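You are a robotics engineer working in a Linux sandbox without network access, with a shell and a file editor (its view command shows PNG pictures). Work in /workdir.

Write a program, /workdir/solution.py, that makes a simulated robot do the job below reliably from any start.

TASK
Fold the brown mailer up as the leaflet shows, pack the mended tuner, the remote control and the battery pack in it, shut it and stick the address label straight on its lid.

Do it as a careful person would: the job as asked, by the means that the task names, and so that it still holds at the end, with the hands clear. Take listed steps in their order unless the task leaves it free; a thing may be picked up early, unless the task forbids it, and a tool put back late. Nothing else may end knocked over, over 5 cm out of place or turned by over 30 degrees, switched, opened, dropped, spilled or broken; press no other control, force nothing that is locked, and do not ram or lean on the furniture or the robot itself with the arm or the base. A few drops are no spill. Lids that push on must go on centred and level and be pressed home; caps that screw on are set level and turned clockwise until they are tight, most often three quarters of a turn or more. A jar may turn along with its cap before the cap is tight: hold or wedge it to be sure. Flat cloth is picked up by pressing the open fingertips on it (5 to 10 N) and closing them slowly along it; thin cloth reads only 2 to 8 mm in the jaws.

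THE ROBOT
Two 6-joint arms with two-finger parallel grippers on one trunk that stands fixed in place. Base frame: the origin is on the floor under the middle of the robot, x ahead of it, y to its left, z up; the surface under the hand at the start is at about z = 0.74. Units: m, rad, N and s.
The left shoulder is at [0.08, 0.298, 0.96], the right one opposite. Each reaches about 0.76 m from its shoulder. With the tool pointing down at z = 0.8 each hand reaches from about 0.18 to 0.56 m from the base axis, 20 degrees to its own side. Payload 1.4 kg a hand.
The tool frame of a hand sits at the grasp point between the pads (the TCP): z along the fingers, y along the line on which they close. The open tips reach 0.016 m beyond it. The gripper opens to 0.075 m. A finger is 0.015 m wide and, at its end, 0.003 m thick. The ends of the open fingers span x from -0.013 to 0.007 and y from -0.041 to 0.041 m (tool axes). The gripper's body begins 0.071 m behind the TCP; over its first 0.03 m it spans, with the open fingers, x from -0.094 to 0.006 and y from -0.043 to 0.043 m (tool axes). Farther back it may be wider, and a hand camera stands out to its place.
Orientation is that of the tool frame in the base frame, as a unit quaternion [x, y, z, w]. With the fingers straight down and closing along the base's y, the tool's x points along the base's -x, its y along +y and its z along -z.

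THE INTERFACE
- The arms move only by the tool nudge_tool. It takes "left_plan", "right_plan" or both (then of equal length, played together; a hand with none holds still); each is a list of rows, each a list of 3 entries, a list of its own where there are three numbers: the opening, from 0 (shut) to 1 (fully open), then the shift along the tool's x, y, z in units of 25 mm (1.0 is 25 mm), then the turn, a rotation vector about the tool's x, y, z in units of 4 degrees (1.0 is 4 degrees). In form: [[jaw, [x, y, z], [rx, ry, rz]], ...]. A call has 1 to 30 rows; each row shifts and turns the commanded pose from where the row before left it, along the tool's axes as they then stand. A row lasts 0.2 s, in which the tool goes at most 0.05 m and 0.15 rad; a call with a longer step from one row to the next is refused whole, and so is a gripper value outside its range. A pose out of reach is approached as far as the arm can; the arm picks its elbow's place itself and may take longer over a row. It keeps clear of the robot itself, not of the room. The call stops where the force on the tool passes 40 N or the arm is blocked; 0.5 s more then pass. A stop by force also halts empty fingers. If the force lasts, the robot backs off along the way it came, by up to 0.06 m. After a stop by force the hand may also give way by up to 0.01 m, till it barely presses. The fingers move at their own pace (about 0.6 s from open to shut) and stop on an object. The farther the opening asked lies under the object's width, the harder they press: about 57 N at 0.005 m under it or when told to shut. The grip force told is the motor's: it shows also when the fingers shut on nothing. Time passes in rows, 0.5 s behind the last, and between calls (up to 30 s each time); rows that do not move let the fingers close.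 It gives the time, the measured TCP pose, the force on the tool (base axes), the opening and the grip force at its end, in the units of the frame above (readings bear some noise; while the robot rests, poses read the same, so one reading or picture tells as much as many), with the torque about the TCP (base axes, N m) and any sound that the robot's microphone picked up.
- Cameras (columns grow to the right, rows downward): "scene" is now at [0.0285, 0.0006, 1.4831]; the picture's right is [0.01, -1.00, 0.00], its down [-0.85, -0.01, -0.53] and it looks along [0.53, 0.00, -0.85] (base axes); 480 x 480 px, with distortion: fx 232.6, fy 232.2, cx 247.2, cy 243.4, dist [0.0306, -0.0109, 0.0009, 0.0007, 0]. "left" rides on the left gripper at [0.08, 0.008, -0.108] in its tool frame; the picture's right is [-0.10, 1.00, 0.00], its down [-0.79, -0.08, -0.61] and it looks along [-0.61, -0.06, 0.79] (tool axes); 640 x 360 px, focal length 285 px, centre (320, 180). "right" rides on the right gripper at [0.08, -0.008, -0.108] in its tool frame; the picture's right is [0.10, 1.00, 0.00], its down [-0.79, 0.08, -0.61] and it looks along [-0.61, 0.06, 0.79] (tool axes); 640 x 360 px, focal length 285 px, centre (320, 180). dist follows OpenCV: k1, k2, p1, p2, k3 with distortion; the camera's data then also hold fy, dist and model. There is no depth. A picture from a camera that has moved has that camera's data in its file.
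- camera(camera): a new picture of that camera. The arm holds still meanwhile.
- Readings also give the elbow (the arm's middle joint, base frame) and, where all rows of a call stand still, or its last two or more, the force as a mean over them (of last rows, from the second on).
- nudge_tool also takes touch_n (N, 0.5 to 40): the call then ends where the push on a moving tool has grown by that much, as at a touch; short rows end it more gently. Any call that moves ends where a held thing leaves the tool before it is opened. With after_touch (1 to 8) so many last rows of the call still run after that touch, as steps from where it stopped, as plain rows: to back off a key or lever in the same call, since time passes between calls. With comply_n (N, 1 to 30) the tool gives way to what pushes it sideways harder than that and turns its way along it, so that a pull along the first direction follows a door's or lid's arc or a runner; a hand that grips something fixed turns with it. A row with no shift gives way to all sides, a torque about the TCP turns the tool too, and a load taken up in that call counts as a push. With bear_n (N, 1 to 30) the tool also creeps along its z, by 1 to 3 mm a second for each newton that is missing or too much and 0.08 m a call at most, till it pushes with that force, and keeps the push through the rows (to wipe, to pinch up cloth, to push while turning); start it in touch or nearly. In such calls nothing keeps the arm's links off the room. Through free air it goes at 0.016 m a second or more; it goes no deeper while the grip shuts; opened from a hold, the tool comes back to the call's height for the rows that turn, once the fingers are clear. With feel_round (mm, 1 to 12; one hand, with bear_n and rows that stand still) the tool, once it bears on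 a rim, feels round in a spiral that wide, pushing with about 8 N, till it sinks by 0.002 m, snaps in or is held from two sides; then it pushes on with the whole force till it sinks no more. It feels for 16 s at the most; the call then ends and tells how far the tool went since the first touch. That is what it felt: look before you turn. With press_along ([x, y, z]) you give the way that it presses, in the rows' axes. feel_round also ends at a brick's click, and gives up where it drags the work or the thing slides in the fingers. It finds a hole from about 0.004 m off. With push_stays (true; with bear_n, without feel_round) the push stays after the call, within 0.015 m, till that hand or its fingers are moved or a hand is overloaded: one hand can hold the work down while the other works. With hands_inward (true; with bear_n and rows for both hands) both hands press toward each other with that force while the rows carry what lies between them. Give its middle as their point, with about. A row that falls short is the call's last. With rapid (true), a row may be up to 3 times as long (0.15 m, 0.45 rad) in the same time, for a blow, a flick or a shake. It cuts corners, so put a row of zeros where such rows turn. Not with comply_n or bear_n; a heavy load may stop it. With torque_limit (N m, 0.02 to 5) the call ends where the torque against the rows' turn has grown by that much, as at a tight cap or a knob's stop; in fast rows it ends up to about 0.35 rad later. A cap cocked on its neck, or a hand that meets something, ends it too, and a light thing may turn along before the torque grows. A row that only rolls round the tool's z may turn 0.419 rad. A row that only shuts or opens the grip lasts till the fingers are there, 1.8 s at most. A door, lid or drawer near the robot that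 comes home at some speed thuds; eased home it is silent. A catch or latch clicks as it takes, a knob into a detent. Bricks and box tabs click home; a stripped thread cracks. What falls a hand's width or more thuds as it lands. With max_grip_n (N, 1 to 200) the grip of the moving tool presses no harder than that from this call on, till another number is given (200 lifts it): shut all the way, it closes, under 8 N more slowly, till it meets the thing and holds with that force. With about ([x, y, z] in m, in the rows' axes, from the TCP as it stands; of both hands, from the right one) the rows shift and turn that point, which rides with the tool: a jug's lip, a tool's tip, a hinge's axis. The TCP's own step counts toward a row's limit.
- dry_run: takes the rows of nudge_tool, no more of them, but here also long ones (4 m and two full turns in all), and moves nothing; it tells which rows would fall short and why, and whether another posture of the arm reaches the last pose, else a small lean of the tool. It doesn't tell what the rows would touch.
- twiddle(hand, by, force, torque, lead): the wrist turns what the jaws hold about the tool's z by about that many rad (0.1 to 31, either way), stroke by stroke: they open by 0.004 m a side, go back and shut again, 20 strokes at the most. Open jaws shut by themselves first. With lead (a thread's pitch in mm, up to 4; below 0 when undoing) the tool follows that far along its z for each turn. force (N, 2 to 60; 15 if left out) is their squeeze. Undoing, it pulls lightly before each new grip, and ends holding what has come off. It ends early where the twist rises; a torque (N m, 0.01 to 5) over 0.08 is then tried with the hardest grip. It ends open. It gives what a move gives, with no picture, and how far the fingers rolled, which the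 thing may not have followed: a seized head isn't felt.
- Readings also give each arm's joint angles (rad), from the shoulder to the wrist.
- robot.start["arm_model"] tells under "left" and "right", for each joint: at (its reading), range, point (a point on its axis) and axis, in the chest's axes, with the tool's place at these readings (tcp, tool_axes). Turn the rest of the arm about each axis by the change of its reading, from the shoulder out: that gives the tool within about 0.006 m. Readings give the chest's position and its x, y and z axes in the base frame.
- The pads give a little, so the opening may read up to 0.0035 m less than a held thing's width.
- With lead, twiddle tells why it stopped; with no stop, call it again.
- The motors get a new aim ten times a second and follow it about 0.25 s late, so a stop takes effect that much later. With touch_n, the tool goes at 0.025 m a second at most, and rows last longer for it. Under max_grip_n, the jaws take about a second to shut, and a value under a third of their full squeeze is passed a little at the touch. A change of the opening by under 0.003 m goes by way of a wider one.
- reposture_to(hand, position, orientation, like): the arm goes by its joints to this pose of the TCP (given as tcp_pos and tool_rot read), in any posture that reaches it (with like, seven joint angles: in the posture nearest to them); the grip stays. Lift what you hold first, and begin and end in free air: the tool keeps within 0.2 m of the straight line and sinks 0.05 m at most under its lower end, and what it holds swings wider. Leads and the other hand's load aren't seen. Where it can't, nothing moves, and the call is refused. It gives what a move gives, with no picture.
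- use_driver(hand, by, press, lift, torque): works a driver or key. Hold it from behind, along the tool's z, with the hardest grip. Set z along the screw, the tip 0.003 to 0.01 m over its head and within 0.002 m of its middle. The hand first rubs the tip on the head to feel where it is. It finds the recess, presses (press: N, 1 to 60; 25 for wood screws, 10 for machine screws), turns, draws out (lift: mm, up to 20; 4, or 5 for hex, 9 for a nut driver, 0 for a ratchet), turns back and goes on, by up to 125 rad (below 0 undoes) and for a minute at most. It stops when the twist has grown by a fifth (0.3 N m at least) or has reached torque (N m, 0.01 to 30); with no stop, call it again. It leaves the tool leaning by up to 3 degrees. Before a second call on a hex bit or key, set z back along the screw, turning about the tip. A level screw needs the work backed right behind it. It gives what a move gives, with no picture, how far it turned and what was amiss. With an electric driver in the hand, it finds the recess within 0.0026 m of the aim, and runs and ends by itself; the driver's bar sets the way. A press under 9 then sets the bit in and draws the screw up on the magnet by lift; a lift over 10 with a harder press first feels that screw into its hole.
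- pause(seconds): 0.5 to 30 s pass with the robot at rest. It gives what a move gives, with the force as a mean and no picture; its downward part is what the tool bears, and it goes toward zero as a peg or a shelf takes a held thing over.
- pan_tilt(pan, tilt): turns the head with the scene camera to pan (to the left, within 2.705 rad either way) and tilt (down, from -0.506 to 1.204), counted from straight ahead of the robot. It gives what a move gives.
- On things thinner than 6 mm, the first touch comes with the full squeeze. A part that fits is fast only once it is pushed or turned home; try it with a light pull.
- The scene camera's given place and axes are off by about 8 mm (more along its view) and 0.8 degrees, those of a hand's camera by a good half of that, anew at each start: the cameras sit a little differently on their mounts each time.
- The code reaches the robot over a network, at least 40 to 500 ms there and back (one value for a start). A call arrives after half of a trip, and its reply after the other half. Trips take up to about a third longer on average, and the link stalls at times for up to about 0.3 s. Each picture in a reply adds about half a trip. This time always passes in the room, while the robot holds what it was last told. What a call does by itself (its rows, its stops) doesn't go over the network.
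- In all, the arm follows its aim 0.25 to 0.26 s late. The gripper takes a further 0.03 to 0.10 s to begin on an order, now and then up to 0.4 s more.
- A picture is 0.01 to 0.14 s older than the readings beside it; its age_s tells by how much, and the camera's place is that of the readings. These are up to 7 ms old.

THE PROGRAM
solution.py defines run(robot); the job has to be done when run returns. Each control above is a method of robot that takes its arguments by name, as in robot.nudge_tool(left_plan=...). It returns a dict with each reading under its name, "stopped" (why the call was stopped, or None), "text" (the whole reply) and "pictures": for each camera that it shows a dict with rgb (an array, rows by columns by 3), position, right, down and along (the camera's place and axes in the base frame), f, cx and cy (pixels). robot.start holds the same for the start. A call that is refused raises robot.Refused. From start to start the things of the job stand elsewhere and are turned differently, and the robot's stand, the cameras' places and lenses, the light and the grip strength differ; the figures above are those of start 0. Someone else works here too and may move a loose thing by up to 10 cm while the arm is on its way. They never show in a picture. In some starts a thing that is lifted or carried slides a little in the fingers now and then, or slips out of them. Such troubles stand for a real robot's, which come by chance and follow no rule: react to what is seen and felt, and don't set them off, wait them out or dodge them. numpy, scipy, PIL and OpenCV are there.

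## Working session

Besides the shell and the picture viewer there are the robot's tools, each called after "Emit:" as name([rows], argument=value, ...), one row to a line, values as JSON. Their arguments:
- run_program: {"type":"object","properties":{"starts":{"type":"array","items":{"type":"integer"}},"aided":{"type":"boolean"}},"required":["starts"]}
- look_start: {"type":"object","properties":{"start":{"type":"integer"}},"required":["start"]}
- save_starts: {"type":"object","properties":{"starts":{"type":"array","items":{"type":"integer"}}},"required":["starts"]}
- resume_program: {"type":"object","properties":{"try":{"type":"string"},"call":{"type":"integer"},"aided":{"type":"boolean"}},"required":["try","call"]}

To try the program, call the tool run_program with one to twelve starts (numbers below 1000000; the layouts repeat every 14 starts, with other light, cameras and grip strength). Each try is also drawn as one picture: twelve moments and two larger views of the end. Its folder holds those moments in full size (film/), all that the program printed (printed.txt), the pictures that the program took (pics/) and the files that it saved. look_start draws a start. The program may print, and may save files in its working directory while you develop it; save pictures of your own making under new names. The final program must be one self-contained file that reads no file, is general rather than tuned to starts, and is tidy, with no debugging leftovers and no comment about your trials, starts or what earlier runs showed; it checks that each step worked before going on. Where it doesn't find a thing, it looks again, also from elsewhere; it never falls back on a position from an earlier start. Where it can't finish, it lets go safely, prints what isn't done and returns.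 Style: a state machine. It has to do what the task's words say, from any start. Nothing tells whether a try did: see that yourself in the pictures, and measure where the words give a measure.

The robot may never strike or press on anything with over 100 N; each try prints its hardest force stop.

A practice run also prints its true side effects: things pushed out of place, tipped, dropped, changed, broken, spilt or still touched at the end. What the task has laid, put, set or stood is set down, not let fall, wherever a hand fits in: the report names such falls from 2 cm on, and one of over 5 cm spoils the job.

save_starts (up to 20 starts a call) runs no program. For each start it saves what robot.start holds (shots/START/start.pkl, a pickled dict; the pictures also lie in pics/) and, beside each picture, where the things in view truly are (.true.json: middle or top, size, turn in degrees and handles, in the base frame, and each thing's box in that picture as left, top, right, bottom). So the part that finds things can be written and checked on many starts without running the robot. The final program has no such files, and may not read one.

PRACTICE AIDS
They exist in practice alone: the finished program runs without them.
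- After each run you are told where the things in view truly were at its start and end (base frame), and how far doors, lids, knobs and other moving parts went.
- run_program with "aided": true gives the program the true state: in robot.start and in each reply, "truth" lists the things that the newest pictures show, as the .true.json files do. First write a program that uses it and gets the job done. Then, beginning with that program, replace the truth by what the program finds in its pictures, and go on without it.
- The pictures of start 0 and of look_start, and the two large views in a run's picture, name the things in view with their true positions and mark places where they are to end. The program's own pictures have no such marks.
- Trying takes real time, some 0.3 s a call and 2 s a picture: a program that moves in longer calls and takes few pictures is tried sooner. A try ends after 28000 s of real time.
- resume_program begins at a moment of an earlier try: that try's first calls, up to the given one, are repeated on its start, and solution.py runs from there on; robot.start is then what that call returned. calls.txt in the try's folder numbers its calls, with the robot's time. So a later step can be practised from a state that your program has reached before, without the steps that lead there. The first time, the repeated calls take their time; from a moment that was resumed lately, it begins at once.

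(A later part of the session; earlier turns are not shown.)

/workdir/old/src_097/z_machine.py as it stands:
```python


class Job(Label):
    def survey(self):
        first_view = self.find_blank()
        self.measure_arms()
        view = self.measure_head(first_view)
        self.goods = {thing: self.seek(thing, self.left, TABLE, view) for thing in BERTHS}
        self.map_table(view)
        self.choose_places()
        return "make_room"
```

```bash
cd /workdir; cat src/e_bench.py src/g_walls.py
```

```text
# ---------------------------------------------------------------- working at the mailer

TABLE = 0.74
WINGS = LEFT_WING, RIGHT_WING = ("wing", 1), ("wing", -1)


class Bench(Body):
    def __init__(self, robot):
        super().__init__(robot)
        self.head, self.box, self.folds = None, None, dict.fromkeys(PANELS, 0.0)
        self.fast = {}  # the folds that can no longer move
        self.visits, self.failures = Counter(), Counter()  # by state

    def parked(self, arm):
        return Pose([0.25, arm.side * 0.5, 0.95], ori(arm.side * 25), JAW_MAX)

    def park(self):
        self.move({arm: self.parked(arm) for arm in self.both}, speed=0.2)

    def look(self, arm=None):
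        """A picture from a hand or from the head, with the robot's own parts marked."""
        self.settle()
        name = arm.hand if arm else "scene"
        picture = self.robot.camera(camera=name)["pictures"][name]
        view = HandView(picture, arm) if arm else View(picture)
        if self.head and not arm:
            view.p, view.R = self.head
        grey = view.rgb[..., 0] < 1.5 * view.rgb[..., 2] + 10
        view.robot = grown(silhouette(view, [SLAB] + self.left.parts() + self.right.parts()), 8 if arm else 3) & grey
        return view

    def viewpoint(self, arm, target, turn, pitch, roll, distance):
        """A pose in which the hand's camera looks at a point, pitched no further than the arm needs."""
        for more in range(0, 60, 5):
            R = ori(arm.bearing(target) + arm.side * turn, pitch + more, arm.side * roll)
            pose = Pose(target - R @ (CAMERA + distance * unit([-0.61, 0, 0.79])), R, JAW_MAX)
            pose.p += [max(0, 0.2 - (pose.p + R @ CAMERA)[0], 0.22 - (pose.p + R @ WRIST)[0]), 0, max(0, target[2] + 0.05 - pose.p[2])]
            if arm.reaches(pose):
                break
        return pose

    def find_blank(self):
        """The head looks for the flat blank; gives its picture."""
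        self.park()
        for pan, tilt in ((0.0, 1.05), (0.15, 1.15), (-0.15, 0.95)):
            self.take(self.robot.pan_tilt(pan=pan, tilt=tilt))
            self.head, self.still = None, False
            view = self.look()
            self.box = match_creases(view, Frame([0.35, 0, TABLE], 0), 0.2, np.arange(-50, 51, 2))[0]
            if read_blank(view, self.box):
                return view
        raise Failed("the flat mailer is not to be seen")

    def measure_arms(self):
        """Each hand's camera looks at the blank from several sides, which tells where the fingers truly are."""
        read, tips = [], {}
        for arm in self.both:
            views, nearer = [], min(0, 0.4 * arm.side * self.box.o[1]) * vec(1, -arm.side, 0)
            for u, v, *outlook in ((0.0, 0.0, 15, -15, -10, 0.26), (0.01, 0.03, -25, 5, 20, 0.22), (0.03, 0.0, 5, -10, 70, 0.22),
                                   (0.0, -0.05, 5, 20, 0, 0.23), (0.11, 0.02, 25, 0, -20, 0.24), (0.02, 0.08, 30, -10, -40, 0.21)):
                self.move({arm: self.viewpoint(arm, self.box.out([u, arm.side * v, 0]) + nearer, *outlook)}, speed=0.18)
                views.append(self.look(arm))
                if read_blank(views[-1], self.box):
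                    read.append(views[-1])
                    self.box = fit_arms([view for view in read if view.arm is arm], self.box, {})
            tips[arm] = find_fingertips(views)
            self.move({arm: arm.goal.but(by=0.08 * Z)}, {arm: self.parked(arm)}, speed=0.2)
        require(read, "the hands' cameras do not find the mailer")
        self.box = fit_arms(read, self.box, tips)
        agreeing = [view.arm for view in read if np.median(np.abs(line_misses(view, self.box, view.seen))) < 3]
        require(min(map(agreeing.count, self.both)) >= 5, "the hands' pictures of the mailer do not agree")

    def measure_head(self, earlier):
        """Places the head's camera by the blank, which must not have moved since an earlier picture; gives the new one."""
        view = self.look()
        require(read_blank(view, self.box) and np.median(np.abs(line_misses(view, self.box, earlier.seen))) < 0.6,
                "the mailer moved while the arms were measured")
        self.head = view.p, view.R
        return view

    def match_mailer(self, reach, guesses):
        """All cameras look where the mailer lies and how its panels stand, searching from guessed folds by {panel: degrees either way}."""
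        views = [self.look(arm) for arm in (*self.both, None)]
        reach = {panel: deg for panel, deg in reach.items() if panel not in self.fast}
        frame, folds, fit = max((track_mailer(views, self.box, {**guess, **self.fast}, reach) for guess in guesses), key=lambda found: found[2])
        require(fit > 0.2, "the mailer does not look as it should")
        self.box = frame
        self.folds.update({panel: folds[panel] for panel in ("lid", "tuck", *WINGS, *reach)} | self.fast)

    def locate(self, *loose, within=0.05):
        """Looks at the mailer; the loose panels may stand well off where they are expected."""
        before = self.box
        self.match_mailer({"back": 6} | {panel: {"back": 12, "front": 12, "lid": 18}.get(panel, 32) for panel in loose}, [self.folds])
        require(np.linalg.norm(self.box.o - before.o) < within, "the mailer has moved")

    # -- poses and small skills

    def at(self, p, R, jaw=0.0, push=(0, 0, 0), finger=0):
        """A pose given in the mailer's axes; with finger 1 or -1, p is the place of that fingertip."""
        R = self.box.R @ R
        return Pose(self.box.out(p) - finger * jaw / 2 * R[:, 1], R, jaw, self.box.R @ vec(*push))

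    def on(self, panel, folds, p, R, jaw=0.0, push=(0, 0, 0), finger=0):
        """A pose given on the flat blank, carried along with a panel."""
        turn, shift = placement(panel, folds)
        return self.at(turn @ vec(*p) + shift, turn @ R, jaw, turn @ vec(*push), finger)

    def hold_down(self, arm, pose, force):
        self.move({arm: pose.but(0.012 * Z)}, speed=0.15)
        self.move({arm: pose}, speed=0.025)
        self.move({arm: pose.but(push=-force * Z)})

    def let_up(self, arm, height=0.03):
        self.move({arm: arm.goal.but()}, {arm: arm.goal.but(height * Z)})

    def let_go(self, arms, jaw):
        """Hands ease off where they are and open."""
        self.move({arm: arm.now for arm in arms}, lead=0)
        self.move({arm: arm.goal.but(jaw=jaw) for arm in arms}, rest=3, lead=0, max_grip_n=200)

    def lies_at(self, goal, distance=0.012, angle=4):
        return np.linalg.norm(goal.o - self.box.o) < distance and abs(goal.yaw - self.box.yaw) < angle

    def slide(self, arms, goal):
        """Hands that have hold of the mailer slide it to a frame."""
        start = self.box
        grips = {arm: (start.into(arm.goal.p), start.R.T @ arm.goal.R, arm.goal.jaw) for arm in arms}
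        keys = []
        for share in np.linspace(0.2, 1, 5):
            self.box = start.toward(goal, share)
            keys.append({arm: self.at(*grip) for arm, grip in grips.items()})
        self.move(*keys, speed=0.07)

    def bear_on(self, arm, force):
        """A hand that has hold of the mailer presses it on the table."""
        self.move({arm: arm.goal.but(push=-0.6 * force * Z)}, speed=0.04)
        self.move({arm: arm.goal.but(arm.now.p - arm.goal.p, push=-force * Z)})

    def drag(self, goal, u, v, z):
        """Both hands press on the mailer, one each side of its middle, and slide it to a frame."""
        def spot(arm, share):
            return self.box.toward(goal, share).out([u, arm.side * v, z])

        def hands(share, up=0.0, down=0.0, pull=0.0):
            return {arm: Pose(spot(arm, share) + up * Z, ori(-arm.side * 60, 24), 0.0,
                              pull * unit(spot(arm, share + 0.01) - spot(arm, share)) - down * Z) for arm in self.both}

        for _ in range(3):
            if self.lies_at(goal):
                return
            self.move(hands(0, 0.06), speed=0.2)
            self.locate()
            self.move(hands(0, 0.012))
            self.move(hands(0), hands(0, down=4), speed=0.025)
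            self.move(*[hands(share, down=4, pull=2) for share in np.linspace(0, 1, 6)], speed=0.06)
            self.catch_up(self.both)
            self.move(hands(1), hands(1, 0.07))
            self.box = goal
            self.locate(within=0.2)
        require(self.lies_at(goal, 0.02, 7), "the mailer could not be slid into place")


# ---------------------------------------------------------------- the back and front walls

ONE_CARD = (0.0014, 0.0045)  # what the jaws read on one layer of card
SET_WALL = 54  # a wall that rests steeper than this has been bent far over
WALL_SWING = ((15, 32, -22), (30, 28, -15), (50, 22, -5), (70, 10, 14), (86, 0, 30))  # back wall, wing and slant of the fingers


def holds(arm, widths):
    return widths[0] < arm.width < widths[1]


class Walls(Bench):
    wall_is_set = False

    def side_is_up(self, arm):
        return self.folds["outer", arm.side] > 20

    def by_wing(self, arm, back, lid, wing, slant, jaw=0.0, push=(0, 0, 0), out=0.0, u=0.192):
        """A pinch on the hand's own wing of the lid, the fingers slanting toward the wall."""
        s, out = arm.side, out - 0.014
        pose = self.on(("wing", s), {"back": back, "lid": lid, ("wing", s): wing},
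                       (u + out * sind(slant), s * (0.135 + out * cosd(slant)), CARD / 2), ori(-s * (90 + slant), 90, -s * 90), jaw)
        return pose.but(push=self.box.R @ vec(*push))

    def at_wing_edge(self, tilt, deg, along=0.0, down=0.0, beyond=0.0, above=0.0):
        """The left hand's outer finger against the edge of its wing, bent by deg, pushing along the card."""
        ray, normal = vec(0, cosd(deg), sind(deg)), vec(0, -sind(deg), cosd(deg))
        push = crease_moment(deg, 0.114) / 0.065 * normal * (along > 0) - along * ray - down * Z
        return {self.left: self.at(vec(0.208, 0.092, 0.002 + above) + (0.065 + beyond) * ray, rot(X, -tilt) @ ori(0, 18), JAW_MAX, push, 1)}

    def on_flat_lid(self):
        return self.at((0.195, -0.025, 0.005), ori(45, 33))

    def square_blank(self):
        self.drag(self.flat_place, 0.05, 0.11, 0.004)
        return "bend_wing"

    def bend_wing(self):
        """The right hand holds the lid down. The left one lifts the wing's edge by friction, till a fingertip fits under it."""
        left, right = self.both
        edge = self.at_wing_edge
        self.move({right: self.on_flat_lid().but(0.05 * Z), **edge(10, 0, beyond=0.01, above=0.06)}, speed=0.2)
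        self.locate(LEFT_WING)
        self.hold_down(right, self.on_flat_lid(), 14)
        for force in (8, 9, 7, 8, 10, 6) * 2:
            if self.folds[LEFT_WING] > 4:
                break
            self.move(edge(10, 0, beyond=0.008, above=0.025), edge(10, 0, beyond=0.006, above=0.01))
            self.move(edge(10, 0, beyond=0.006), speed=0.02)
            self.move(*[edge(10, 0, along, down) for along, down in ((1, 0), (1, 7), (2, 0), (2, 7), (force - 1, 5), (force, 2))], speed=0.04)
            self.move(edge(10, 15, force), edge(8, 34, force))
            slipped = (left.goal.p - left.now.p) @ self.box.R[:, 1] > 0.015
            self.move(edge(10, 16, 3.0), edge(10, 16, beyond=0.012))
            if slipped:
                self.locate(LEFT_WING)
            else:
                self.folds[LEFT_WING] = 6
        require(self.folds[LEFT_WING] > 4, "the wing's edge could not be lifted from the table")
        if self.folds[LEFT_WING] < 17:
            self.move(edge(22, 0, beyond=0.005, above=0.012))
            self.move(edge(22, 0, beyond=0.002), speed=0.02)
            self.move(edge(22, 0, 2, beyond=-0.002), edge(22, 12, 4, beyond=-0.003, above=-0.008), speed=0.04, rest=0)
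            self.move(edge(20, 35, 3, above=-0.012), edge(15, 62, 1, above=-0.02), speed=0.07)
            self.move(edge(15, 30, beyond=0.015))
            self.folds[LEFT_WING] = 27
        return "take_wing"

    def take_wing(self):
        left, right = self.both
        self.move({left: self.by_wing(left, 0, 0, 35, -25, 0.04, out=0.05)}, speed=0.2)
        self.locate(LEFT_WING)
        require(self.folds[LEFT_WING] > 15, "the wing does not stay bent")
        bent = max(35, self.folds[LEFT_WING])
        self.move({left: self.by_wing(left, 0, 0, bent, -25, 0.04, out=0.045).but(-0.015 * Z)})
        self.move({left: self.by_wing(left, 0, 0, bent, -25, 0.03, out=0.02).but(-0.003 * Z)},
                  {left: self.by_wing(left, 0, 0, bent, -25, 0.012).but(0.002 * Z)}, speed=0.05)
        self.move({left: self.by_wing(left, 0, 0, 35, -25)}, speed=0.03, rest=6, max_grip_n=25)
        require(holds(left, ONE_CARD), "the wing is not between the fingers")
        self.folds[LEFT_WING] = 33
        self.let_up(right)
        return "raise_back_wall"

    def retake_wing(self):
        """The left hand takes its wing where the half-raised back wall holds it in the air."""
        left = self.left

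        def round_wing(jaw, out=0.0):
            back, lid = self.folds["back"], self.folds["lid"]
            slant = np.interp(back + lid, *np.transpose(WALL_SWING)[::2])
            return {left: self.by_wing(left, back, lid, max(self.folds[LEFT_WING], 44 - 0.8 * (back + lid)), slant, jaw, out=out)}

        self.wall_is_set = self.folds["back"] > SET_WALL
        if not self.wall_is_set:
            self.drag(Frame(self.flat_place.o + 0.02 * X, 0), 0.0, 0.11, 0.004)
        self.move({left: self.at((0.02, 0.24, 0.17), ori(-70, 45), 0.05)}, round_wing(0.05, 0.06), speed=0.15)
        self.locate("back", "lid", LEFT_WING)
        self.move(round_wing(0.05, 0.05), round_wing(0.03), speed=0.06)
        self.grip([left], 0.0, 25, rest=6)
        require(holds(left, ONE_CARD), "the wing is not between the fingers")
        return "set_back_wall" if self.wall_is_set else "raise_back_wall"

    def raise_back_wall(self):
        """The left hand swings lid and wall up by the wing while the right one holds the floor."""
        left, right = self.both

        def on_floor():
            return self.at((-0.015, 0.04, 0.005), ori(55, 32))

        self.move({right: on_floor().but(0.03 * Z)}, speed=0.2)
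        self.hold_down(right, on_floor(), 14)
        self.move(*[{left: self.by_wing(left, back, min(10, back / 3), wing, slant, push=1.8 * vec(-sind(back), 0, cosd(back)))}
                    for back, wing, slant in WALL_SWING if back > self.folds["back"]], speed=0.06, max_grip_n=12)
        self.move({left: self.by_wing(left, 84, 3, 0, 30, push=(-1.5, 0, -4))}, max_grip_n=60, rest=3)
        require(holds(left, ONE_CARD), "the wing slipped from the fingers")
        self.folds.update({"back": 82, "lid": 5, LEFT_WING: 2})
        self.let_up(right)
        return "set_back_wall"

    def set_back_wall(self):
        """Held by both wings the wall is bent far over, to stay up, and the lid a little back, out of the sides' way."""
        left, right = self.both

        def wings(back, lid, push=(0, 0, 0)):
            return {left: self.by_wing(left, back, lid, min(lid, 0), 30, push=push), right: self.by_wing(right, back, lid, 0, max(24, 0.29 * (back + lid)), push=push)}

        def open_at(out):
            return {right: self.by_wing(right, self.folds["back"], self.folds["lid"], 0, 28, 0.06, out=out)}

        self.move({right: self.at((-0.03, -0.1, 0.1), ori(55, 35, 30), 0.06)}, open_at(0.06), speed=0.15)
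        self.locate("back")
        self.move(open_at(0.05), open_at(0), speed=0.08)
        self.grip([right], 0.0, 60, rest=5)
        require(all(holds(arm, ONE_CARD) for arm in self.both), "a wing is not between the fingers")
        self.move(wings(80, 0))
        if not self.wall_is_set:
            self.box = Frame([0.405, *self.fold_place.o[1:]], self.fold_place.yaw)
            self.move(wings(80, 0), speed=0.06)
            self.folds["back"] = 72
            self.locate("back")
            self.move(wings(85, 3, (-1.5, 0, -5)), wings(100, 8, (-2, 0, -5)), wings(118, 6, (-1.5, 0, -3.5)), wings(136, 7, (-1, 0, -2.8)), speed=0.06, rest=4)
            self.move(wings(130, -26, (-1, 0, -4)), speed=0.05, rest=3)
            self.move(wings(110, -10, (-1, 0, -2)), wings(88, -6), speed=0.06)
        self.box = self.fold_place
        self.move(wings(88, -6, (0.4, 0, 0)), speed=0.06)
        self.move({left: self.by_wing(left, 86, -7, 0, 30, 0.06)}, rest=4, max_grip_n=200)
        self.move({left: self.by_wing(left, 88, -7, 0, 25, 0.06, out=0.052)}, {left: self.at((-0.03, 0.17, 0.15), ori(-75, 40), JAW_MAX)}, speed=0.15)
        self.folds.update({"back": 84, "lid": -7, LEFT_WING: -3})
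        return "raise_front_wall"

    def raise_front_wall(self):
        """The right hand lifts its side of the mailer by the wing, so that the left one can take the front wall and turn it up."""
        left, right = self.both

        def lifted(deg, down=0.0):
            pose, pivot, turn = self.by_wing(right, 87, -6, 0, 23), self.box.out((0, 0.16, 0)), rot(self.box.R[:, 0], -deg)
            return {right: Pose(pivot + turn @ (pose.p - pivot), turn @ pose.R, 0.0, -down * Z)}

        def under(u, z, tilt, jaw=JAW_MAX):
            return {left: self.at((u, 0.035, z), rot(Y, -tilt) @ ori(-90, 38), jaw, finger=-1)}

        def wall_at(deg, jaw=0.0, down=0.0, radius=0.044):
            v, pitch = (0.07, 15) if self.side_is_up(left) else (0.04, 38)
            return {left: self.at((-0.064 - radius * cosd(deg), v, 0.002 + radius * sind(deg)), rot(Y, deg - 90) @ ori(-90, pitch), jaw, -down * Z)}

        self.move(under(-0.16, 0.11, 15), speed=0.2)
        self.locate("front", "back")
        if self.folds["front"] > 28:
            self.move(wall_at(max(40, self.folds["front"]), 0.05, radius=0.09), {**lifted(0, 3), **wall_at(48, 0.03)}, speed=0.06)
        else:
            self.move(lifted(0), lifted(20), speed=0.06)
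            self.move(under(-0.165, 0.055, 18), under(-0.158, 0.022, 26), speed=0.08)
            self.move(under(-0.114, 0.022, 42), speed=0.06)
            self.move({**lifted(9), **under(-0.104, 0.027, 42, 0.05)}, {**lifted(0, 3), **under(-0.098, 0.032, 42, 0.02)}, speed=0.05)
        self.move(wall_at(48), rest=4, max_grip_n=40)
        require(holds(left, (ONE_CARD[0], 0.01)), "the front wall is not between the fingers")
        self.move(wall_at(60, down=2), wall_at(75, down=3), wall_at(92, down=4), speed=0.06, max_grip_n=200)
        require(holds(left, (ONE_CARD[0], 0.01)), "the front wall slipped from the fingers")
        self.move({right: self.by_wing(right, 80, -6, 0, 23, 0.07)}, rest=3)
        self.move({right: self.by_wing(right, 82, -6, 10, 23, 0.07, out=0.055)}, {right: self.at((0.01, -0.19, 0.13), ori(70, 48, 20), 0.06)}, speed=0.15)
        self.folds.update({"front": 86, "back": 71})
        self.locate("front", "back")
        require(self.folds["back"] > SET_WALL, "the back wall does not stay up")
        if not self.lies_at(self.fold_place):
            self.slide([left], self.fold_place)
        self.bear_on(left, 8)
        return "hold_right_ears"
```

```bash
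cd /workdir; cat src/h_sides.py src/z_machine.py
```

```text
# ---------------------------------------------------------------- the ears and the side walls

THREE_CARDS = (0.007, 0.0115)
EAR_PUSH = {  # where an ear is pushed, and the fingers' lean and pitch by the ear's angle
    "front": (-0.104, {-10: (46, 24), 60: (56, 22), 120: (62, 12), 165: (66, 3)}),
    "back": (0.095, {-10: (46, 15), 30: (56, 15), 90: (63, 20), 135: (67, 26), 165: (67, 31)})}


def sideways(s, lean, pitch):
    """Fingers pitched forward and leaned so that they point in from the side s."""
    return rot(X, -s * lean) @ ori(0, pitch)


def rolled(s, outer, over):
    """The folds of a side whose top and inner wall together have come over by an angle."""
    return {("outer", s): outer, ("top", s): min(over, 95), ("inner", s): max(over - 95, 0)}


class Sides(Walls):
    @property
    def rolling_hand(self):
        """The hand whose side is the next to be finished, if any."""
        return next((arm for arm in self.both if ("outer", arm.side) not in self.fast), None)

    def beside(self, arm, u, v, z, lean, pitch, jaw=0.0, push=(0, 0, 0)):
        return {arm: self.at((u, arm.side * v, z), sideways(arm.side, lean, pitch), jaw, push)}

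    def astride(self, arm, jaw=0.0, down=0.0, lean=0.0, up=0.0, u=-0.038, pitch=38):
        """The fingers deep on both sides of the hand's own side of the mailer, the palm's edge on its top."""
        s, R = arm.side, ori(0, pitch)
        tip = vec(u, -s * 0.003, 0.069) + R @ vec(-0.006, 0, 0.077 - up)
        return {arm: self.at(s * 0.103 * Y + rot(X, -s * lean) @ tip, rot(X, -s * 1.15 * lean) @ R, jaw, -down * Z)}

    def by_wall(self, arm, jaw=0.0, down=0.0, lean=0.0, up=0.0):
        """A pinch on the middle of the hand's own finished side wall."""
        s = arm.side
        return {arm: self.at(vec(0.01, s * 0.104, up) + rot(X, -s * lean) @ vec(0, -s * 0.0045, 0.028), rot(X, -s * 1.1 * lean) @ ori(0, 38), jaw, -down * Z)}

    def on_ear(self, arm, wall, deg, load=1.0, radius=0.041):
        s, (u, leans) = arm.side, EAR_PUSH[wall]
        turn, shift = placement((wall + " ear", s), {wall: self.folds[wall], (wall + " ear", s): deg})
        R = sideways(s, *[np.interp(deg, list(leans), column) for column in zip(*leans.values())])
        return {arm: self.at(turn @ vec(u, s * (0.1005 + radius), -0.005) + shift, R, 0.0, load * crease_moment(deg, 0.067) / radius * turn[:, 2])}

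    def fold_ear(self, arm, wall, to=174):
        """An ear is folded in; it springs back by about half."""
        ear, rest = (wall + " ear", arm.side), 0.53 * (to - 8)
        for _ in range(2):
            now = self.folds[ear]
            if now > rest - 10:
                return
            self.move(self.beside(arm, 0.0, 0.18, 0.07, 50, 15), self.on_ear(arm, wall, now - 15, 0, 0.08), self.on_ear(arm, wall, now - 30, 0, 0.075), speed=0.15)
            self.locate("back")
            self.move(self.on_ear(arm, wall, now - 30, 0))
            self.move(*[self.on_ear(arm, wall, deg) for deg in np.linspace(now, to, 9)], speed=0.07)
            self.move(*[self.on_ear(arm, wall, deg, load) for deg, load in zip(np.linspace(to, rest - 35, 6), (0.8, 0.6, 0.3, 0, 0, 0))])
            self.folds[ear] = rest
            self.locate(ear)
        require(self.folds[ear] > rest - 18, "an ear does not stay folded")

    def hold_right_ears(self):
        """The right hand folds its ears in and takes both between its fingers, which holds the two walls up."""
        left, right = self.both
        self.fold_ear(right, "front")
        self.fold_ear(right, "back", 130)
        self.move(self.beside(right, -0.005, 0.17, 0.08, 45, 25), self.beside(right, -0.01, 0.13, 0.105, 10, 35, 0.07), self.beside(right, -0.01, 0.112, 0.105, 0, 38, 0.07))
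        self.locate("back")
        self.move(self.beside(right, 0.03, 0.11, 0.036, 0, 50, 0.07), speed=0.08)
        self.move(self.beside(right, 0.032, 0.1, 0.032, 0, 50, 0.007), rest=3, speed=0.012)
        self.move(self.astride(right, 0.007, pitch=52), self.astride(right, 0.007, 6, pitch=54), speed=0.025)
        self.move({left: left.goal.but(jaw=0.04)}, rest=4, max_grip_n=200)
        self.move({left: left.goal.but(self.box.R @ vec(0, 0.03, 0.06))})
        return "square_back_wall"

    def square_back_wall(self):
        """The left hand pulls the lid upright by its wing; then the right one clamps its ears."""
        left, right = self.both

        def round_wing(back, jaw, out=0.0, wing=20):
            return {left: self.by_wing(left, back, self.folds["lid"], wing, 18, jaw, out=out)}

        self.move({left: self.at((-0.02, 0.17, 0.14), ori(-70, 45), 0.06)}, round_wing(self.folds["back"], 0.06, 0.055), speed=0.15)
        self.locate("front", "back")
        require(self.folds["front"] > 78, "the front wall fell back")
        self.move(round_wing(self.folds["back"], 0.06, 0.045), round_wing(self.folds["back"], 0.06, wing=12), speed=0.08)
        self.move(round_wing(92, 0.006, wing=0), speed=0.04, rest=2)
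        self.folds["back"] = 89
        for _ in range(3):
            self.locate("back")
            if self.folds["back"] > 87:
                break
            self.move({left: left.goal.but(-0.12 * cosd(self.folds["back"]) * self.box.R[:, 0])}, speed=0.04)
        self.move(self.astride(right, 0.007, 8), speed=0.025)
        self.grip([right], 0.0)
        require(holds(right, ONE_CARD), "the ears are not between the fingers")
        self.move({**self.astride(right, down=9), **round_wing(89, 0.05, wing=3)}, rest=3)
        self.move(round_wing(89, 0.05, 0.055), {left: self.at((0.0, 0.19, 0.15 if self.side_is_up(left) else 0.11), ori(-70, 50, -30))}, speed=0.15)
        self.locate("front", "back")
        require(min(self.folds["front"], self.folds["back"]) > 80, "the ears do not hold the walls up")
        return "raise_side"

    def raise_side(self):
        """With the ears in, the holding hand tips the mailer so that the other one gets under the side, and raises it."""
        arm = self.rolling_hand
        s = arm.side

        def hold(lean):
            return self.astride(self.right, down=9, lean=lean) if arm is self.left else self.by_wall(self.left, down=4 if lean else 12, lean=lean)

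        def on_outer(deg, lean, radius, load=1.0):
            turn, shift = placement(("outer", s), {("outer", s): deg})
            return {arm: self.at(turn @ vec(-0.01, s * (0.103 + radius), -0.004) + shift, sideways(s, lean, 22), 0.0, load * 0.14 / radius * turn[:, 2])}

        if self.side_is_up(arm):
            self.move(self.beside(arm, 0.02, 0.26, 0.15, 35, 20), self.beside(arm, 0.0, 0.24, 0.06, 60, 22), on_outer(28, 65, 0.075, 0))
            self.move(on_outer(55, 70, 0.06, 0), speed=0.06)
            self.folds["outer", s] = 54
            return "roll_side"
        self.fold_ear(arm, "front")
        self.fold_ear(arm, "back")
        self.move(self.beside(arm, 0.0, 0.18, 0.085, 45, 20), self.beside(arm, 0.03, 0.268, 0.1, 28, 20))
        self.locate()
        self.move(hold(14), speed=0.05)
        self.move(self.beside(arm, 0.03, 0.268, 0.05, 28, 20), self.beside(arm, 0.02, 0.225, 0.048, 40, 22), speed=0.06)
        self.move({**hold(10), **self.beside(arm, 0.0, 0.185, 0.042, 58, 22)}, {**hold(0), **on_outer(42, 68, 0.065)}, speed=0.05)
        self.folds["outer", s] = 38
        self.locate(("outer", s))
        require(self.side_is_up(arm), "the finger did not get under the side")
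        self.move(on_outer(58, 68, 0.06), on_outer(75, 70, 0.056), on_outer(88, 70, 0.056), speed=0.05)
        self.move(on_outer(55, 70, 0.06, 0), speed=0.06)
        self.folds["outer", s] = 54
        return "roll_side"

    def roll_side(self):
        """One finger leads the inner wall over and down; the other one backs the outer wall, and the two close on them."""
        arm, self.clicks = self.rolling_hand, 0
        s = arm.side

        def lead(outer, over, radius, lean, force):
            turn, shift = placement(("inner", s), rolled(s, outer, over))
            return {arm: self.at(turn @ vec(-0.016, s * (0.1833 + radius), -0.002) + shift, sideways(s, lean, 24), 0.06, force * turn[:, 2], -s)}

        def span(over, below, radius):
            inside = folded(("inner", s), rolled(s, 90, over), (-0.01, s * (0.1833 + radius), -CARD / 2))
            outside = folded(("outer", s), rolled(s, 90, over), (-0.01, s * (0.1766 - below), 0))
            gap = outside - inside
            lean = np.degrees(np.arctan2(-gap[2], s * gap[1]))
            return {arm: self.at((inside + outside) / 2, sideways(s, lean, 22), np.linalg.norm(gap), -2 * Z)}

        self.move(lead(52, 0, 0.035, 72, 0), speed=0.06, rest=2)
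        self.locate(("outer", s))
        self.move(lead(70, 0, 0.036, 72, 1), lead(90, 0, 0.036, 72, 2), lead(90, 35, 0.038, 68, 3), lead(90, 70, 0.042, 45, 3), speed=0.05)
        self.folds.update({("outer", s): 90, ("top", s): 60, ("inner", s): max(12, self.folds["inner", s])})
        self.locate(("top", s))
        self.move(span(95, 0.022, 0.045), span(120, 0.026, 0.048), speed=0.04, max_grip_n=40)
        self.move(span(150, 0.035, 0.048), span(180, 0.045, 0.045), speed=0.04)
        self.grip([arm], 0.0, 40)
        require(holds(arm, THREE_CARDS), "the inner wall did not come down against the ears")
        self.folds.update({("top", s): 90, ("inner", s): 90})
        return "latch_side"

    def retake_side(self):
        self.take_wall(self.rolling_hand)
        return "latch_side"

    def latch_side(self):
        """The palm presses the rolled side down till its tabs click into the floor, at last with the other hand off, so that the walls can settle."""
        arm = self.rolling_hand

        def clicks_under(force):
            self.move(self.astride(arm, 0.013, force, u=-0.028), speed=0.04)
            self.grip([arm], 0.0, 40)
            self.grip([arm], 0.013, rest=4)
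            return self.clicks >= 2

        self.grip([arm], 0.011)
        self.locate()
        self.move(self.astride(arm, 0.011, up=0.02, u=-0.028), speed=0.05)
        self.move(self.astride(arm, 0.011, u=-0.028), self.astride(arm, 0.011, 6, u=-0.028), speed=0.025)
        latched = any(clicks_under(force) for force in (11, 14))
        self.leave_wall(self.other(arm))
        require(latched or any(clicks_under(force) for force in (14, 17, 20, 22, 22)), "the side's tabs did not click home")
        self.move(self.astride(arm, 0.013, u=-0.028, up=0.004), speed=0.05)
        self.leave_wall(arm)
        return "finish_side"

    def finish_side(self):
        arm = self.rolling_hand
        self.fast |= {"front": 85} | {(name, arm.side): 90 for name in ("front ear", "back ear", "outer", "top", "inner")}
        return "change_sides" if arm is self.left else "turn_tray"

    def change_sides(self):
        """The left hand holds the mailer by its finished side."""
        left = self.left
        self.take_wall(left)
        self.move(self.by_wall(left, up=0.002))
        self.slide([left], self.second_place)
        self.move(self.by_wall(left, down=12))
        self.locate(("front ear", -1), ("back ear", -1))
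        return "raise_side"

    def take_wall(self, arm):
        def above(share):
            return {arm: self.by_wall(arm, 0.045)[arm].but(share * self.box.R @ vec(-0.02, 0, 0.075))}

        self.move(above(1), speed=0.18)
        self.locate()
        self.move(above(0.8), self.by_wall(arm, 0.03), speed=0.08)
        self.grip([arm], 0.0)
        require(holds(arm, THREE_CARDS), "the side wall is not between the fingers")

    def leave_wall(self, arm):
        self.let_go([arm], 0.04)
        self.move({arm: arm.goal.but(self.box.R @ vec(-0.025, 0, 0.085))}, speed=0.08)


# ---------------------------------------------------------------- the state machine
# Each state is a method that gives the name of the next one. A state that fails leads to release and assess,
# which go back to the state that fits what is seen.

MOST_VISITS, MOST_FAILURES, MOST_FAILURES_IN_ALL = 20, 5, 14
CARRYING_PANELS = ("front", "back", "lid", *[(name, s) for name in ("outer", "top") for s in (1, -1)])


class Job(Label):
    surveyed = False

    def step(self, state):
        self.visits[state] += 1
        try:
            require(self.visits[state] <= MOST_VISITS, "it gets no further")
            return getattr(self, state)()
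        except (Failed, ValueError, self.robot.Refused) as trouble:
            print(f"{state}: {trouble}")
        self.failures[state] += 1
        if state == "give_up":
            return "done"
        return "release" if self.failures[state] < MOST_FAILURES and sum(self.failures.values()) < MOST_FAILURES_IN_ALL else "give_up"

    def survey(self):
        first_view = self.find_blank()
        self.measure_arms()
        view = self.measure_head(first_view)
        self.goods = {thing: self.seek(thing, self.left, TABLE, view) for thing in BERTHS}
        self.map_table(view)
        self.choose_places()
        self.surveyed = True
        return "make_room"

    def release(self):
        """The hands ease off, let go of all but the label, back away and park."""
        for arm in self.both:
            arm.aim_is_reading(self.reply)
            arm.q_goal, arm.goal = arm.q.copy(), arm.now
        self.agree_on_aims()
        if self.carried:
            with suppress(Failed):
                self.take_back()
        jaws = {arm: 0.0 if self.peeled_from and arm is self.right else min(arm.width + 0.025, JAW_MAX) for arm in self.both}
        away = [arm for arm in self.both if np.linalg.norm(arm.goal.p - self.parked(arm).p) > 0.05]
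        if away:
            self.move({arm: arm.goal.but(jaw=jaws[arm]) for arm in away}, rest=4, lead=0, max_grip_n=200)
            self.move(*[{arm: arm.goal.but(up * Z - 0.08 * arm.goal.R[:, 2]) for arm in away} for up in (0.005, 0.04)], speed=0.06)
            self.move({arm: self.parked(arm).but(jaw=jaws[arm]) for arm in away})
        return "check_feeder" if self.peeled_from else "assess" if self.surveyed else "survey"

    def assess(self):
        """All cameras look how far the mailer is folded, now that its panels are free to spring back."""
        sprung = {panel: min(deg, 75 if panel in WINGS or "ear" in panel[0] else 45) for panel, deg in self.folds.items()}
        guesses = [dict(self.folds), sprung, {**sprung, "back": min(self.folds["back"], 70)}]
        with suppress(Failed):
            self.match_mailer({}, guesses)
        turn = 60 - 12 * ((self.visits["assess"] - 1) % 3)
        self.move({arm: Pose(self.box.o + (-0.04, arm.side * 0.27, 0.17), ori(-arm.side * turn, 25), JAW_MAX) for arm in self.both}, speed=0.2)
        self.match_mailer(dict.fromkeys(CARRYING_PANELS, 50), guesses)
        self.match_mailer({panel: 8 if panel in CARRYING_PANELS else 70 for panel in HINGED}, [self.folds])
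        self.park()
        return self.folding_state() if self.rolling_hand else self.closing_state()

    def folding_state(self):
        arm, folds = self.rolling_hand, self.folds
        if folds["outer", arm.side] > 80 and folds["top", arm.side] + folds["inner", arm.side] > 150:
            return "finish_side" if self.clicks >= (2 if self.failures["latch_side"] < 2 else 1) else "retake_side"
        if arm is self.right:
            return "change_sides"
        return "retake_wing" if folds["back"] + folds["lid"] > 12 else "make_room"

    def closing_state(self):
        if self.goods:
            return "reach_in" if self.lies_at(self.packing_place, 0.025, 8) else "turn_tray"
        if self.is_shut():
            return "finish_lid"
        if self.folds["lid"] < 54:
            return "bend_lid_wings"
        return "return_to_lid" if folded("tuck", self.folds, 0.329 * X)[0] > -0.075 else "lift_lid"

    def give_up(self):
        self.release()
        return "done"

    def left_undone(self):
        if self.rolling_hand:
            yield "the mailer is not folded up"
        for thing in self.goods:
            yield f"the {thing.name} is not packed"
        if "lid" not in self.fast:
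            yield "the lid is not shut"
        if not self.label_is_straight:
            yield "the address label is not stuck straight on the lid"


def run(robot):
    job, state = Job(robot), "survey"
    while state != "done":
        state = job.step(state)
    undone = list(job.left_undone())
    print("Not done: " + "; ".join(undone) if undone else "The mailer is folded, packed, shut and labelled.")
```

```bash
cd /workdir; cat src/i_goods.py src/d_wares.py
```

```text
# ---------------------------------------------------------------- making room and packing

BERTHS = {TUNER: (0.029, 0.023, -15), BATTERY: (0.029, -0.057, -15), REMOTE: (-0.031, 0.0, 9)}  # u, v and the hand's lean
PITCHES = sorted(range(-30, 46, 5), key=lambda pitch: abs(pitch - 19))
BLANK_ZONES = (((-0.15, -0.175), (0.34, 0.175)), ((-0.078, -0.267), (0.078, 0.267)))
FOLDING_ZONE = ((-0.12, -0.3), (0.19, 0.275))
TRAY_ZONE = ((-0.12, -0.3), (0.14, 0.2))
HANDY_PLACE = Frame([0.48, 0.33, TABLE], 0)  # for the left hand
PACKING_SPACE = ((-0.058, -0.088), (0.07, 0.088))  # what the lid's flaps leave free


def in_zone(frame, zone, points):
    local = frame.into(points)[..., :2]
    return ((local > zone[0]) & (local < zone[1])).all(-1)


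def footprint(thing, frame, ends=0.0, sides=0.0):
    """Points all over a thing's base, with margins."""
    return frame.out(np.mgrid[-1:1:7j, -1:1:5j, 0:1].reshape(3, -1).T * [thing.length / 2 + ends, thing.width / 2 + sides, 0])


def gripped_width(thing, turn):
    return thing.length if turn % 180 else thing.width


def round_thing(thing, frame, turn, pitch):
    """The open fingers on both sides of a thing."""
    return Pose(frame.o + (0.004 + 0.006 * abs(sind(pitch))) * Z, ori(frame.yaw + turn, pitch), min(JAW_MAX, gripped_width(thing, turn) + 0.026))


def before(pose):
    """The pose from which the hand's camera sees what the fingers are about to take."""
    return pose.but(pose.R @ vec(0.01, 0, -0.07) + 0.015 * Z, JAW_MAX)


def at_berth(thing, box, pitch):
    u, v, lean = BERTHS[thing]
    z = CARD + 0.004 + 0.006 * sind(pitch) + thing.width / 2 * abs(sind(lean))
    return Pose(box.out([u, v, z]), box.R @ rot(Y, lean) @ ori(-90, pitch))


class Goods(Sides):
    def __init__(self, robot):
        super().__init__(robot)
        self.goods = dict.fromkeys(BERTHS)  # where each one lies that is not yet packed
        self.carried, self.trail = None, []  # what the left hand has taken, and the poses by which it has come since

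    def map_table(self, view):
        """Keeps the places on the table's level where there is no room: all but wood, card and the goods."""
        points = grid_round(Frame([0.5, 0, TABLE], 0), 0.65, 0.005)
        taken = view.warp(points, colour_layers(view)["solid"]) >= 0
        for thing, frame in self.goods.items():
            taken &= outside_by(frame, thing, points) > 0.02
        self.taken = points[ndimage.binary_opening(taken, iterations=2)]

    def choose_places(self):
        """The mailer is folded as far to the right as the things there allow."""
        x, y, _ = self.taken.T
        side = np.clip(y[(x > 0.3) & (x < 0.52) & (y < self.box.o[1])].max(initial=-1) + 0.285, -0.05, 0.12)
        depth = x[(x > 0.5) & (np.abs(y - side) < 0.1)].min(initial=1) - 0.345
        self.flat_place = Frame([min(np.clip(self.box.o[0], 0.33, 0.36), max(depth, 0.3)), side, TABLE], 0)
        self.fold_place = Frame([0.44, side, TABLE], 55 * side)
        self.second_place = Frame([0.435, min(side + 0.08, 0.17), TABLE], 0)
        self.closing_place = Frame([0.425, max(side - 0.05, 0), TABLE], 60 * max(side - 0.05, 0))
        packing, labelling = vec(0.42, max(side - 0.07, -0.05), TABLE), vec(0.45, max(side - 0.12, -0.06), TABLE)
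        self.packing_place = Frame(packing, self.left.bearing(packing) + 83)
        self.labelling_place = Frame(labelling, self.right.bearing(labelling) - 10)

    def seek(self, thing, arm, level, view=None):
        """A thing's frame as the head sees it or, failing that, as a hand sees it from several places."""
        frame, match = find_thing(view or self.look(), thing, Frame([0.5, arm.side * 0.2, level], 0), 0.42)
        for x, y in (frame.o[:2], (0.33, 0), (0.62, 0), (0.45, arm.side * 0.5)):
            if match > 1.15:
                break
            spot = vec(np.clip(x, 0.25, 0.7), arm.side * np.clip(arm.side * y, arm.side * self.box.o[1] + 0.33, 0.5), level)
            self.move({arm: self.viewpoint(arm, spot, 0, -15, 0, 0.3)}, speed=0.18)
            frame, match = find_thing(self.look(arm), thing, Frame(spot, 0), 0.25)
        require(match > 1.15, f"the {thing.name} is not to be seen")
        return frame

    # -- planning

    def grasps(self, thing, frame, turns=(0, 180), pitches=PITCHES):
        """The turns and pitches with which the left hand reaches a thing."""
        for pitch in pitches:
            for turn in turns:
                pose = round_thing(thing, frame, turn, pitch)
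                facing = abs(wrap(frame.yaw + turn - self.left.bearing(frame.o))) < 100
                if facing and gripped_width(thing, turn) < 0.06 and self.left.reaches(pose) and self.left.reaches(pose.but(0.05 * Z)):
                    yield turn, pitch

    def packing_pitches(self, thing, box):
        """For each pitch with which a thing may be taken, the one with which it is laid into the mailer."""
        poses = {pitch: at_berth(thing, box, pitch) for pitch in PITCHES if 10 <= pitch <= 35}
        possible = [pitch for pitch, pose in poses.items() if self.left.reaches(pose) and self.left.reaches(pose.but(0.09 * Z))]
        nearest = {pitch: min(possible, key=lambda other: abs(other - pitch), default=25) for pitch in PITCHES}
        return {pitch: other for pitch, other in nearest.items() if thing.length * abs(sind(other - pitch)) < 0.012}

    def free_spots(self, thing, zones):
        """Frames on the table where a thing can wait and be taken again, the handiest first."""
        room = KDTree(np.vstack([self.taken] + [footprint(other, frame) for other, frame in self.goods.items() if other is not thing]))
        spots = []
        for point in grid_round(HANDY_PLACE, 0.22, 0.01).reshape(-1, 3):
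            if room.query(point)[0] < 0.025 or any(in_zone(*zone, point) for zone in zones):
                continue
            for turn in (0, -20, 20, -45, 45):
                frame = Frame(point, self.left.bearing(point) + turn)
                gap = room.query(footprint(thing, frame, 0.0, 0.01))[0].min()
                if gap > 0.01 and not any(in_zone(*zone, footprint(thing, frame, 0.002, 0.002)).any() for zone in zones):
                    spots.append((abs(point[0] - 0.5) + 0.002 * abs(turn) - 6 * min(gap, 0.03), frame))
        return [frame for _, frame in sorted(spots, key=lambda spot: spot[0])]

    def plan_parking(self, thing, grasps, zones):
        """One of the grasps of a thing, a spot outside some zones where it can be taken for packing, and the pose that sets it down there; or None."""
        pitches = list(self.packing_pitches(thing, self.packing_place))
        spots = self.free_spots(thing, zones)
        for handy in (True, False):
            for spot in spots[:40] + spots[40::1 + len(spots) // 80]:
                grasp = next((grasp for turn, pitch in grasps for grasp in self.grasps(thing, spot, (turn, turn + 180), [pitch])), None)
                if grasp and (not handy or any(self.grasps(thing, spot, pitches=pitches))):
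                    return next(one for one in grasps if one[1] == grasp[1] and (one[0] - grasp[0]) % 180 == 0), spot, round_thing(thing, spot, *grasp)
        return None

    # -- handling

    def pick_up(self, thing, turn, pitch):
        """Takes a thing if it still lies where it was seen; tells whether it did."""
        left, expected = self.left, self.goods[thing]
        self.move({left: before(round_thing(thing, expected, turn, pitch))}, speed=0.18)
        frame, match = find_thing(self.look(left), thing, expected, 0.12)
        if match > 1.15 and np.linalg.norm(frame.o - expected.o) < 0.025 and abs(frame.yaw - expected.yaw) < 15:
            pose, width = round_thing(thing, frame, turn, pitch), gripped_width(thing, turn)
            self.move({left: pose.but(0.035 * Z)}, {left: pose.but(0.02 * Z)}, speed=0.08)
            self.move({left: pose}, speed=0.025)
            self.grip([left], 0.0)
            if holds(left, (width - 0.007, width + 0.005)):
                self.carried, self.trail = thing, [pose]
                self.carry(pose.but(0.06 * Z), speed=0.1)
                return True
            self.grip([left], pose.jaw)
            self.let_up(left, 0.06)
        self.seek_again(thing)
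        return False

    def seek_again(self, thing):
        self.move({self.left: self.parked(self.left)}, speed=0.2)
        self.goods[thing] = self.seek(thing, self.left, TABLE)

    def carry(self, *poses, speed=0.15):
        self.move(*[{self.left: pose.but(jaw=0.0)} for pose in poses], speed=speed)
        self.trail += poses
        require(self.left.width > 0.01, f"the {self.carried.name} slipped from the fingers")

    def set_down(self, pose, above):
        left = self.left
        self.carry(above)
        self.carry(pose.toward(above, 0.15), speed=0.08)
        self.move({left: pose.but(jaw=0.0)}, speed=0.025)
        self.grip([left], left.width + 0.007)
        self.carried = None
        self.move({left: above.but(jaw=left.goal.jaw)}, speed=0.1)

    def take_back(self):
        """The left hand goes back the way it came, and lays down what it may still hold."""
        first, above, *rest = self.trail
        try:
            self.carry(*rest[::-1], above, speed=0.1)
            self.set_down(first, above)
        finally:
            self.carried = None

    def shove(self, pose, by, height=0.06):
        """The shut fingers press on a thing and drag it along."""
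        left = self.left
        self.move({left: pose.but(height * Z)}, speed=0.18)
        self.hold_down(left, pose, 3)
        self.move({left: pose.but(by, push=unit(by) - 3 * Z)}, speed=0.05)
        self.let_up(left, height)

    def draw_near(self, thing):
        """A thing that lies where the hand cannot take it is dragged by its near end."""
        left, frame = self.left, self.goods[thing]
        by = 0.12 * unit(HANDY_PLACE.o - frame.o)
        end = max(footprint(thing, frame, -0.015, -thing.width / 2), key=by.dot) + thing.height * Z
        pose = next(filter(left.reaches, [Pose(end, ori(left.bearing(end) - 10, pitch, 90)) for pitch in (*PITCHES, 50, 55, 60)]), None)
        require(pose, f"the {thing.name} is out of reach")
        self.shove(pose, by)
        self.seek_again(thing)

    def move_aside(self, thing, zones):
        """Tries to lay a thing down outside some zones; tells whether there was a way to try."""
        grasps = list(self.grasps(thing, self.goods[thing], (0, 180, 90, 270)))
        plan = grasps and self.plan_parking(thing, grasps, zones)
        if plan:
            grasp, spot, pose = plan
            if self.pick_up(thing, *grasp):
                self.set_down(pose, pose.but(0.06 * Z))
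                self.goods[thing] = spot
        return bool(plan)

    def make_room(self):
        """Goods that lie where the blank is slid or the hands work low are moved aside."""
        zones = [(self.box.toward(self.flat_place, share), zone) for share in np.linspace(0, 1, 5) for zone in BLANK_ZONES]
        zones.append((Frame(self.fold_place.o, 0), FOLDING_ZONE))
        for thing in (REMOTE, TUNER, BATTERY):
            if any(in_zone(*zone, footprint(thing, self.goods[thing])).any() for zone in zones) and self.move_aside(thing, zones):
                return "make_room"
        return "square_blank"

    def carry_tray(self, goal):
        """The right hand slides the open mailer to a frame by its side wall."""
        right = self.right
        for _ in range(3):
            if self.lies_at(goal, 0.015, 5):
                return
            self.take_wall(right)
            self.move(self.by_wall(right, up=0.002))
            self.slide([right], goal)
            self.catch_up([right])
            self.leave_wall(right)
            self.locate(within=0.2)
        require(self.lies_at(goal, 0.025, 8), "the mailer could not be slid into place")

    def leave_tray(self):
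        self.move({self.right: self.at((-0.04, -0.22, 0.13), ori(0, 38), 0.04)}, {self.right: self.parked(self.right)}, speed=0.2)

    def turn_tray(self):
        """The mailer is turned so that the left hand reaches in beside the upright lid."""
        self.move({self.left: self.at((-0.04, 0.22, 0.13), ori(0, 38), 0.04)}, {self.left: self.parked(self.left)}, speed=0.2)
        self.carry_tray(self.packing_place)
        self.leave_tray()
        return "pack"

    def way_in(self):
        """Poses by which the left hand gets round the lid's wing."""
        return [self.at((0.1, 0.31, 0.1), ori(-60, 5), JAW_MAX), self.at((-0.01, 0.25, 0.125), ori(-80, 5), JAW_MAX)]

    def pack(self):
        left = self.left
        self.move({left: self.parked(left)}, speed=0.2)
        thing = next(iter(self.goods), None)
        if thing is None:
            return "bend_lid_wings"
        self.goods[thing] = self.seek(thing, left, TABLE)
        pitches = self.packing_pitches(thing, self.box)
        grasp = next(self.grasps(thing, self.goods[thing], pitches=list(pitches)), None)
        if grasp is None:
            if not self.move_aside(thing, [(self.box, TRAY_ZONE)]):
                self.draw_near(thing)
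        elif self.pick_up(thing, *grasp):
            self.carry(*self.way_in())
            self.locate()
            berth = at_berth(thing, self.box, pitches[grasp[1]])
            self.set_down(berth, berth.but(self.box.R @ vec(-0.5 * BERTHS[thing][0], 0, 0.105)))
            return "check_inside"
        return "pack"

    def find_inside(self, thing):
        """A thing's frame on the mailer's floor as the left hand sees it, or None."""
        left = self.left
        self.move({left: self.viewpoint(left, self.box.out((-0.01, -0.06, 0)), -7, -15, 0, 0.3)})
        frame, match = find_thing(self.look(left), thing, Frame(self.box.out(CARD * Z), self.box.yaw - 90), 0.08)
        return frame if match > 0.7 else None

    def reach_in(self):
        """What has slipped from the fingers may lie in the mailer."""
        self.move(*[{self.left: pose} for pose in self.way_in()], speed=0.2)
        return "check_inside"

    def check_inside(self):
        """A thing that lies in the mailer is packed, once it has been dragged out of the flaps' way."""
        thing = next(iter(self.goods))
        frame = self.find_inside(thing)
        if frame:
            del self.goods[thing]
        for _ in range(2):
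            if not frame or in_zone(self.box, PACKING_SPACE, footprint(thing, frame)).all():
                break
            outline, top = [self.box.into(footprint(thing, frame, inset, inset))[:, :2] for inset in (0, -0.013)]
            ways = np.clip(outline, *PACKING_SPACE) - outline
            worst = np.linalg.norm(ways, axis=1).argmax()
            u, v = np.clip(top[worst], (-0.045, -0.065), (0.04, 0.07))
            self.shove(self.at((u, v, CARD + thing.height), rot(Y, -350 * u) @ ori(-90, 20 - 150 * v)),
                       self.box.R @ vec(*ways[worst] + 0.008 * unit(ways[worst]), 0), 0.09)
            frame = self.find_inside(thing)
        self.move(*[{self.left: pose} for pose in self.way_in()[::-1]], speed=0.2)
        return "pack"


# ---------------------------------------------------------------- the goods and the label in pictures

Thing = namedtuple("Thing", "name length width height colour")
TUNER = Thing("mended tuner", 0.099, 0.054, 0.018, "black")
REMOTE = Thing("remote control", 0.132, 0.04, 0.016, "grey")
BATTERY = Thing("battery pack", 0.026, 0.054, 0.016, "green")  # each is gripped across its width
LABEL = Thing("address label", 0.1, 0.1, 0.0, "white")


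def colour_layers(view):
    """For each colour 1 where a picture shows it, -1 where it does not and 0 where that is open. Solid is all but wood and card."""
    r, g, b = cv2.GaussianBlur(view.rgb.astype(np.float32), (0, 0), 0.7).transpose(2, 0, 1)
    brown, warmth, light = brownness(view.rgb), (r - b) / (r + b + 100), r + g + b
    solid = np.clip(2.5 - 5 * warmth / np.median(np.r_[warmth[brown], 0.25]), -1, 1)
    patches = ndimage.label((solid < 0) | view.robot)[0]
    solid[np.bincount(patches.ravel())[patches] < 0.004 * solid.size] = 1  # brown print is no wood
    light = light / np.median(np.r_[light[brown], 350])
    green = np.sign(g - 1.2 * np.maximum(r, b) - 5)
    shown = {"solid": 1, "green": green, "white": np.clip(4 * light - 3.6, -1, 1),
             "grey": np.minimum(-green, np.where(light > 0.6, 1, 0.3)), "black": np.minimum(-green, np.where(light < 1, 1, 0.3))}
    return {colour: (np.minimum(solid, layer) * ~view.robot).astype(np.float32) for colour, layer in shown.items()}


def grid_round(frame, reach, step):
    n = int(reach / step)
    return frame.out(np.mgrid[-n:n + 1, -n:n + 1, 0:1].T[0] * step)


def outside_by(frame, thing, points):
    """How far points lie outside a thing's outline."""
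    return (np.abs(frame.into(points)[..., :2]) - [thing.length / 2, thing.width / 2]).max(-1)


def find_thing(view, thing, near, reach, turn=90):
    """A thing's frame, within a reach and a turn of a frame on its level, and how well it matches there (up to 2)."""
    layers = colour_layers(view)
    radius = np.hypot(thing.length, thing.width) / 2 + 0.018
    for step, turns in ((0.003, np.arange(-turn, turn + 1, 5)), (0.001, np.arange(-5, 5.1, 0.5))):
        points, cells = grid_round(near, reach + radius, step), grid_round(Frame(np.zeros(3), 0), radius, step)
        own, around = [np.minimum(view.warp(points, layers[colour]), view.warp(points + thing.height * Z, layers[colour]))
                       for colour in (thing.colour, "solid" if thing.height else thing.colour)]
        found = []
        for by in turns:
            out = outside_by(Frame(np.zeros(3), by), thing, cells).astype(np.float32)
            inner, ring = np.clip(-out / 0.005, 0, 1), np.clip(1 - np.abs(out / 0.005 - 1), 0, 1)
            score = cv2.matchTemplate(own, inner / inner.sum(), cv2.TM_CCORR) - cv2.matchTemplate(around, ring / ring.sum(), cv2.TM_CCORR)
            i, j = np.add(np.unravel_index(score.argmax(), score.shape), len(cells) // 2)
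            found.append((Frame(points[i, j], near.yaw + by), score.max()))
        (near, match), reach = max(found, key=lambda one: one[1]), 0.006
    return near, match
```

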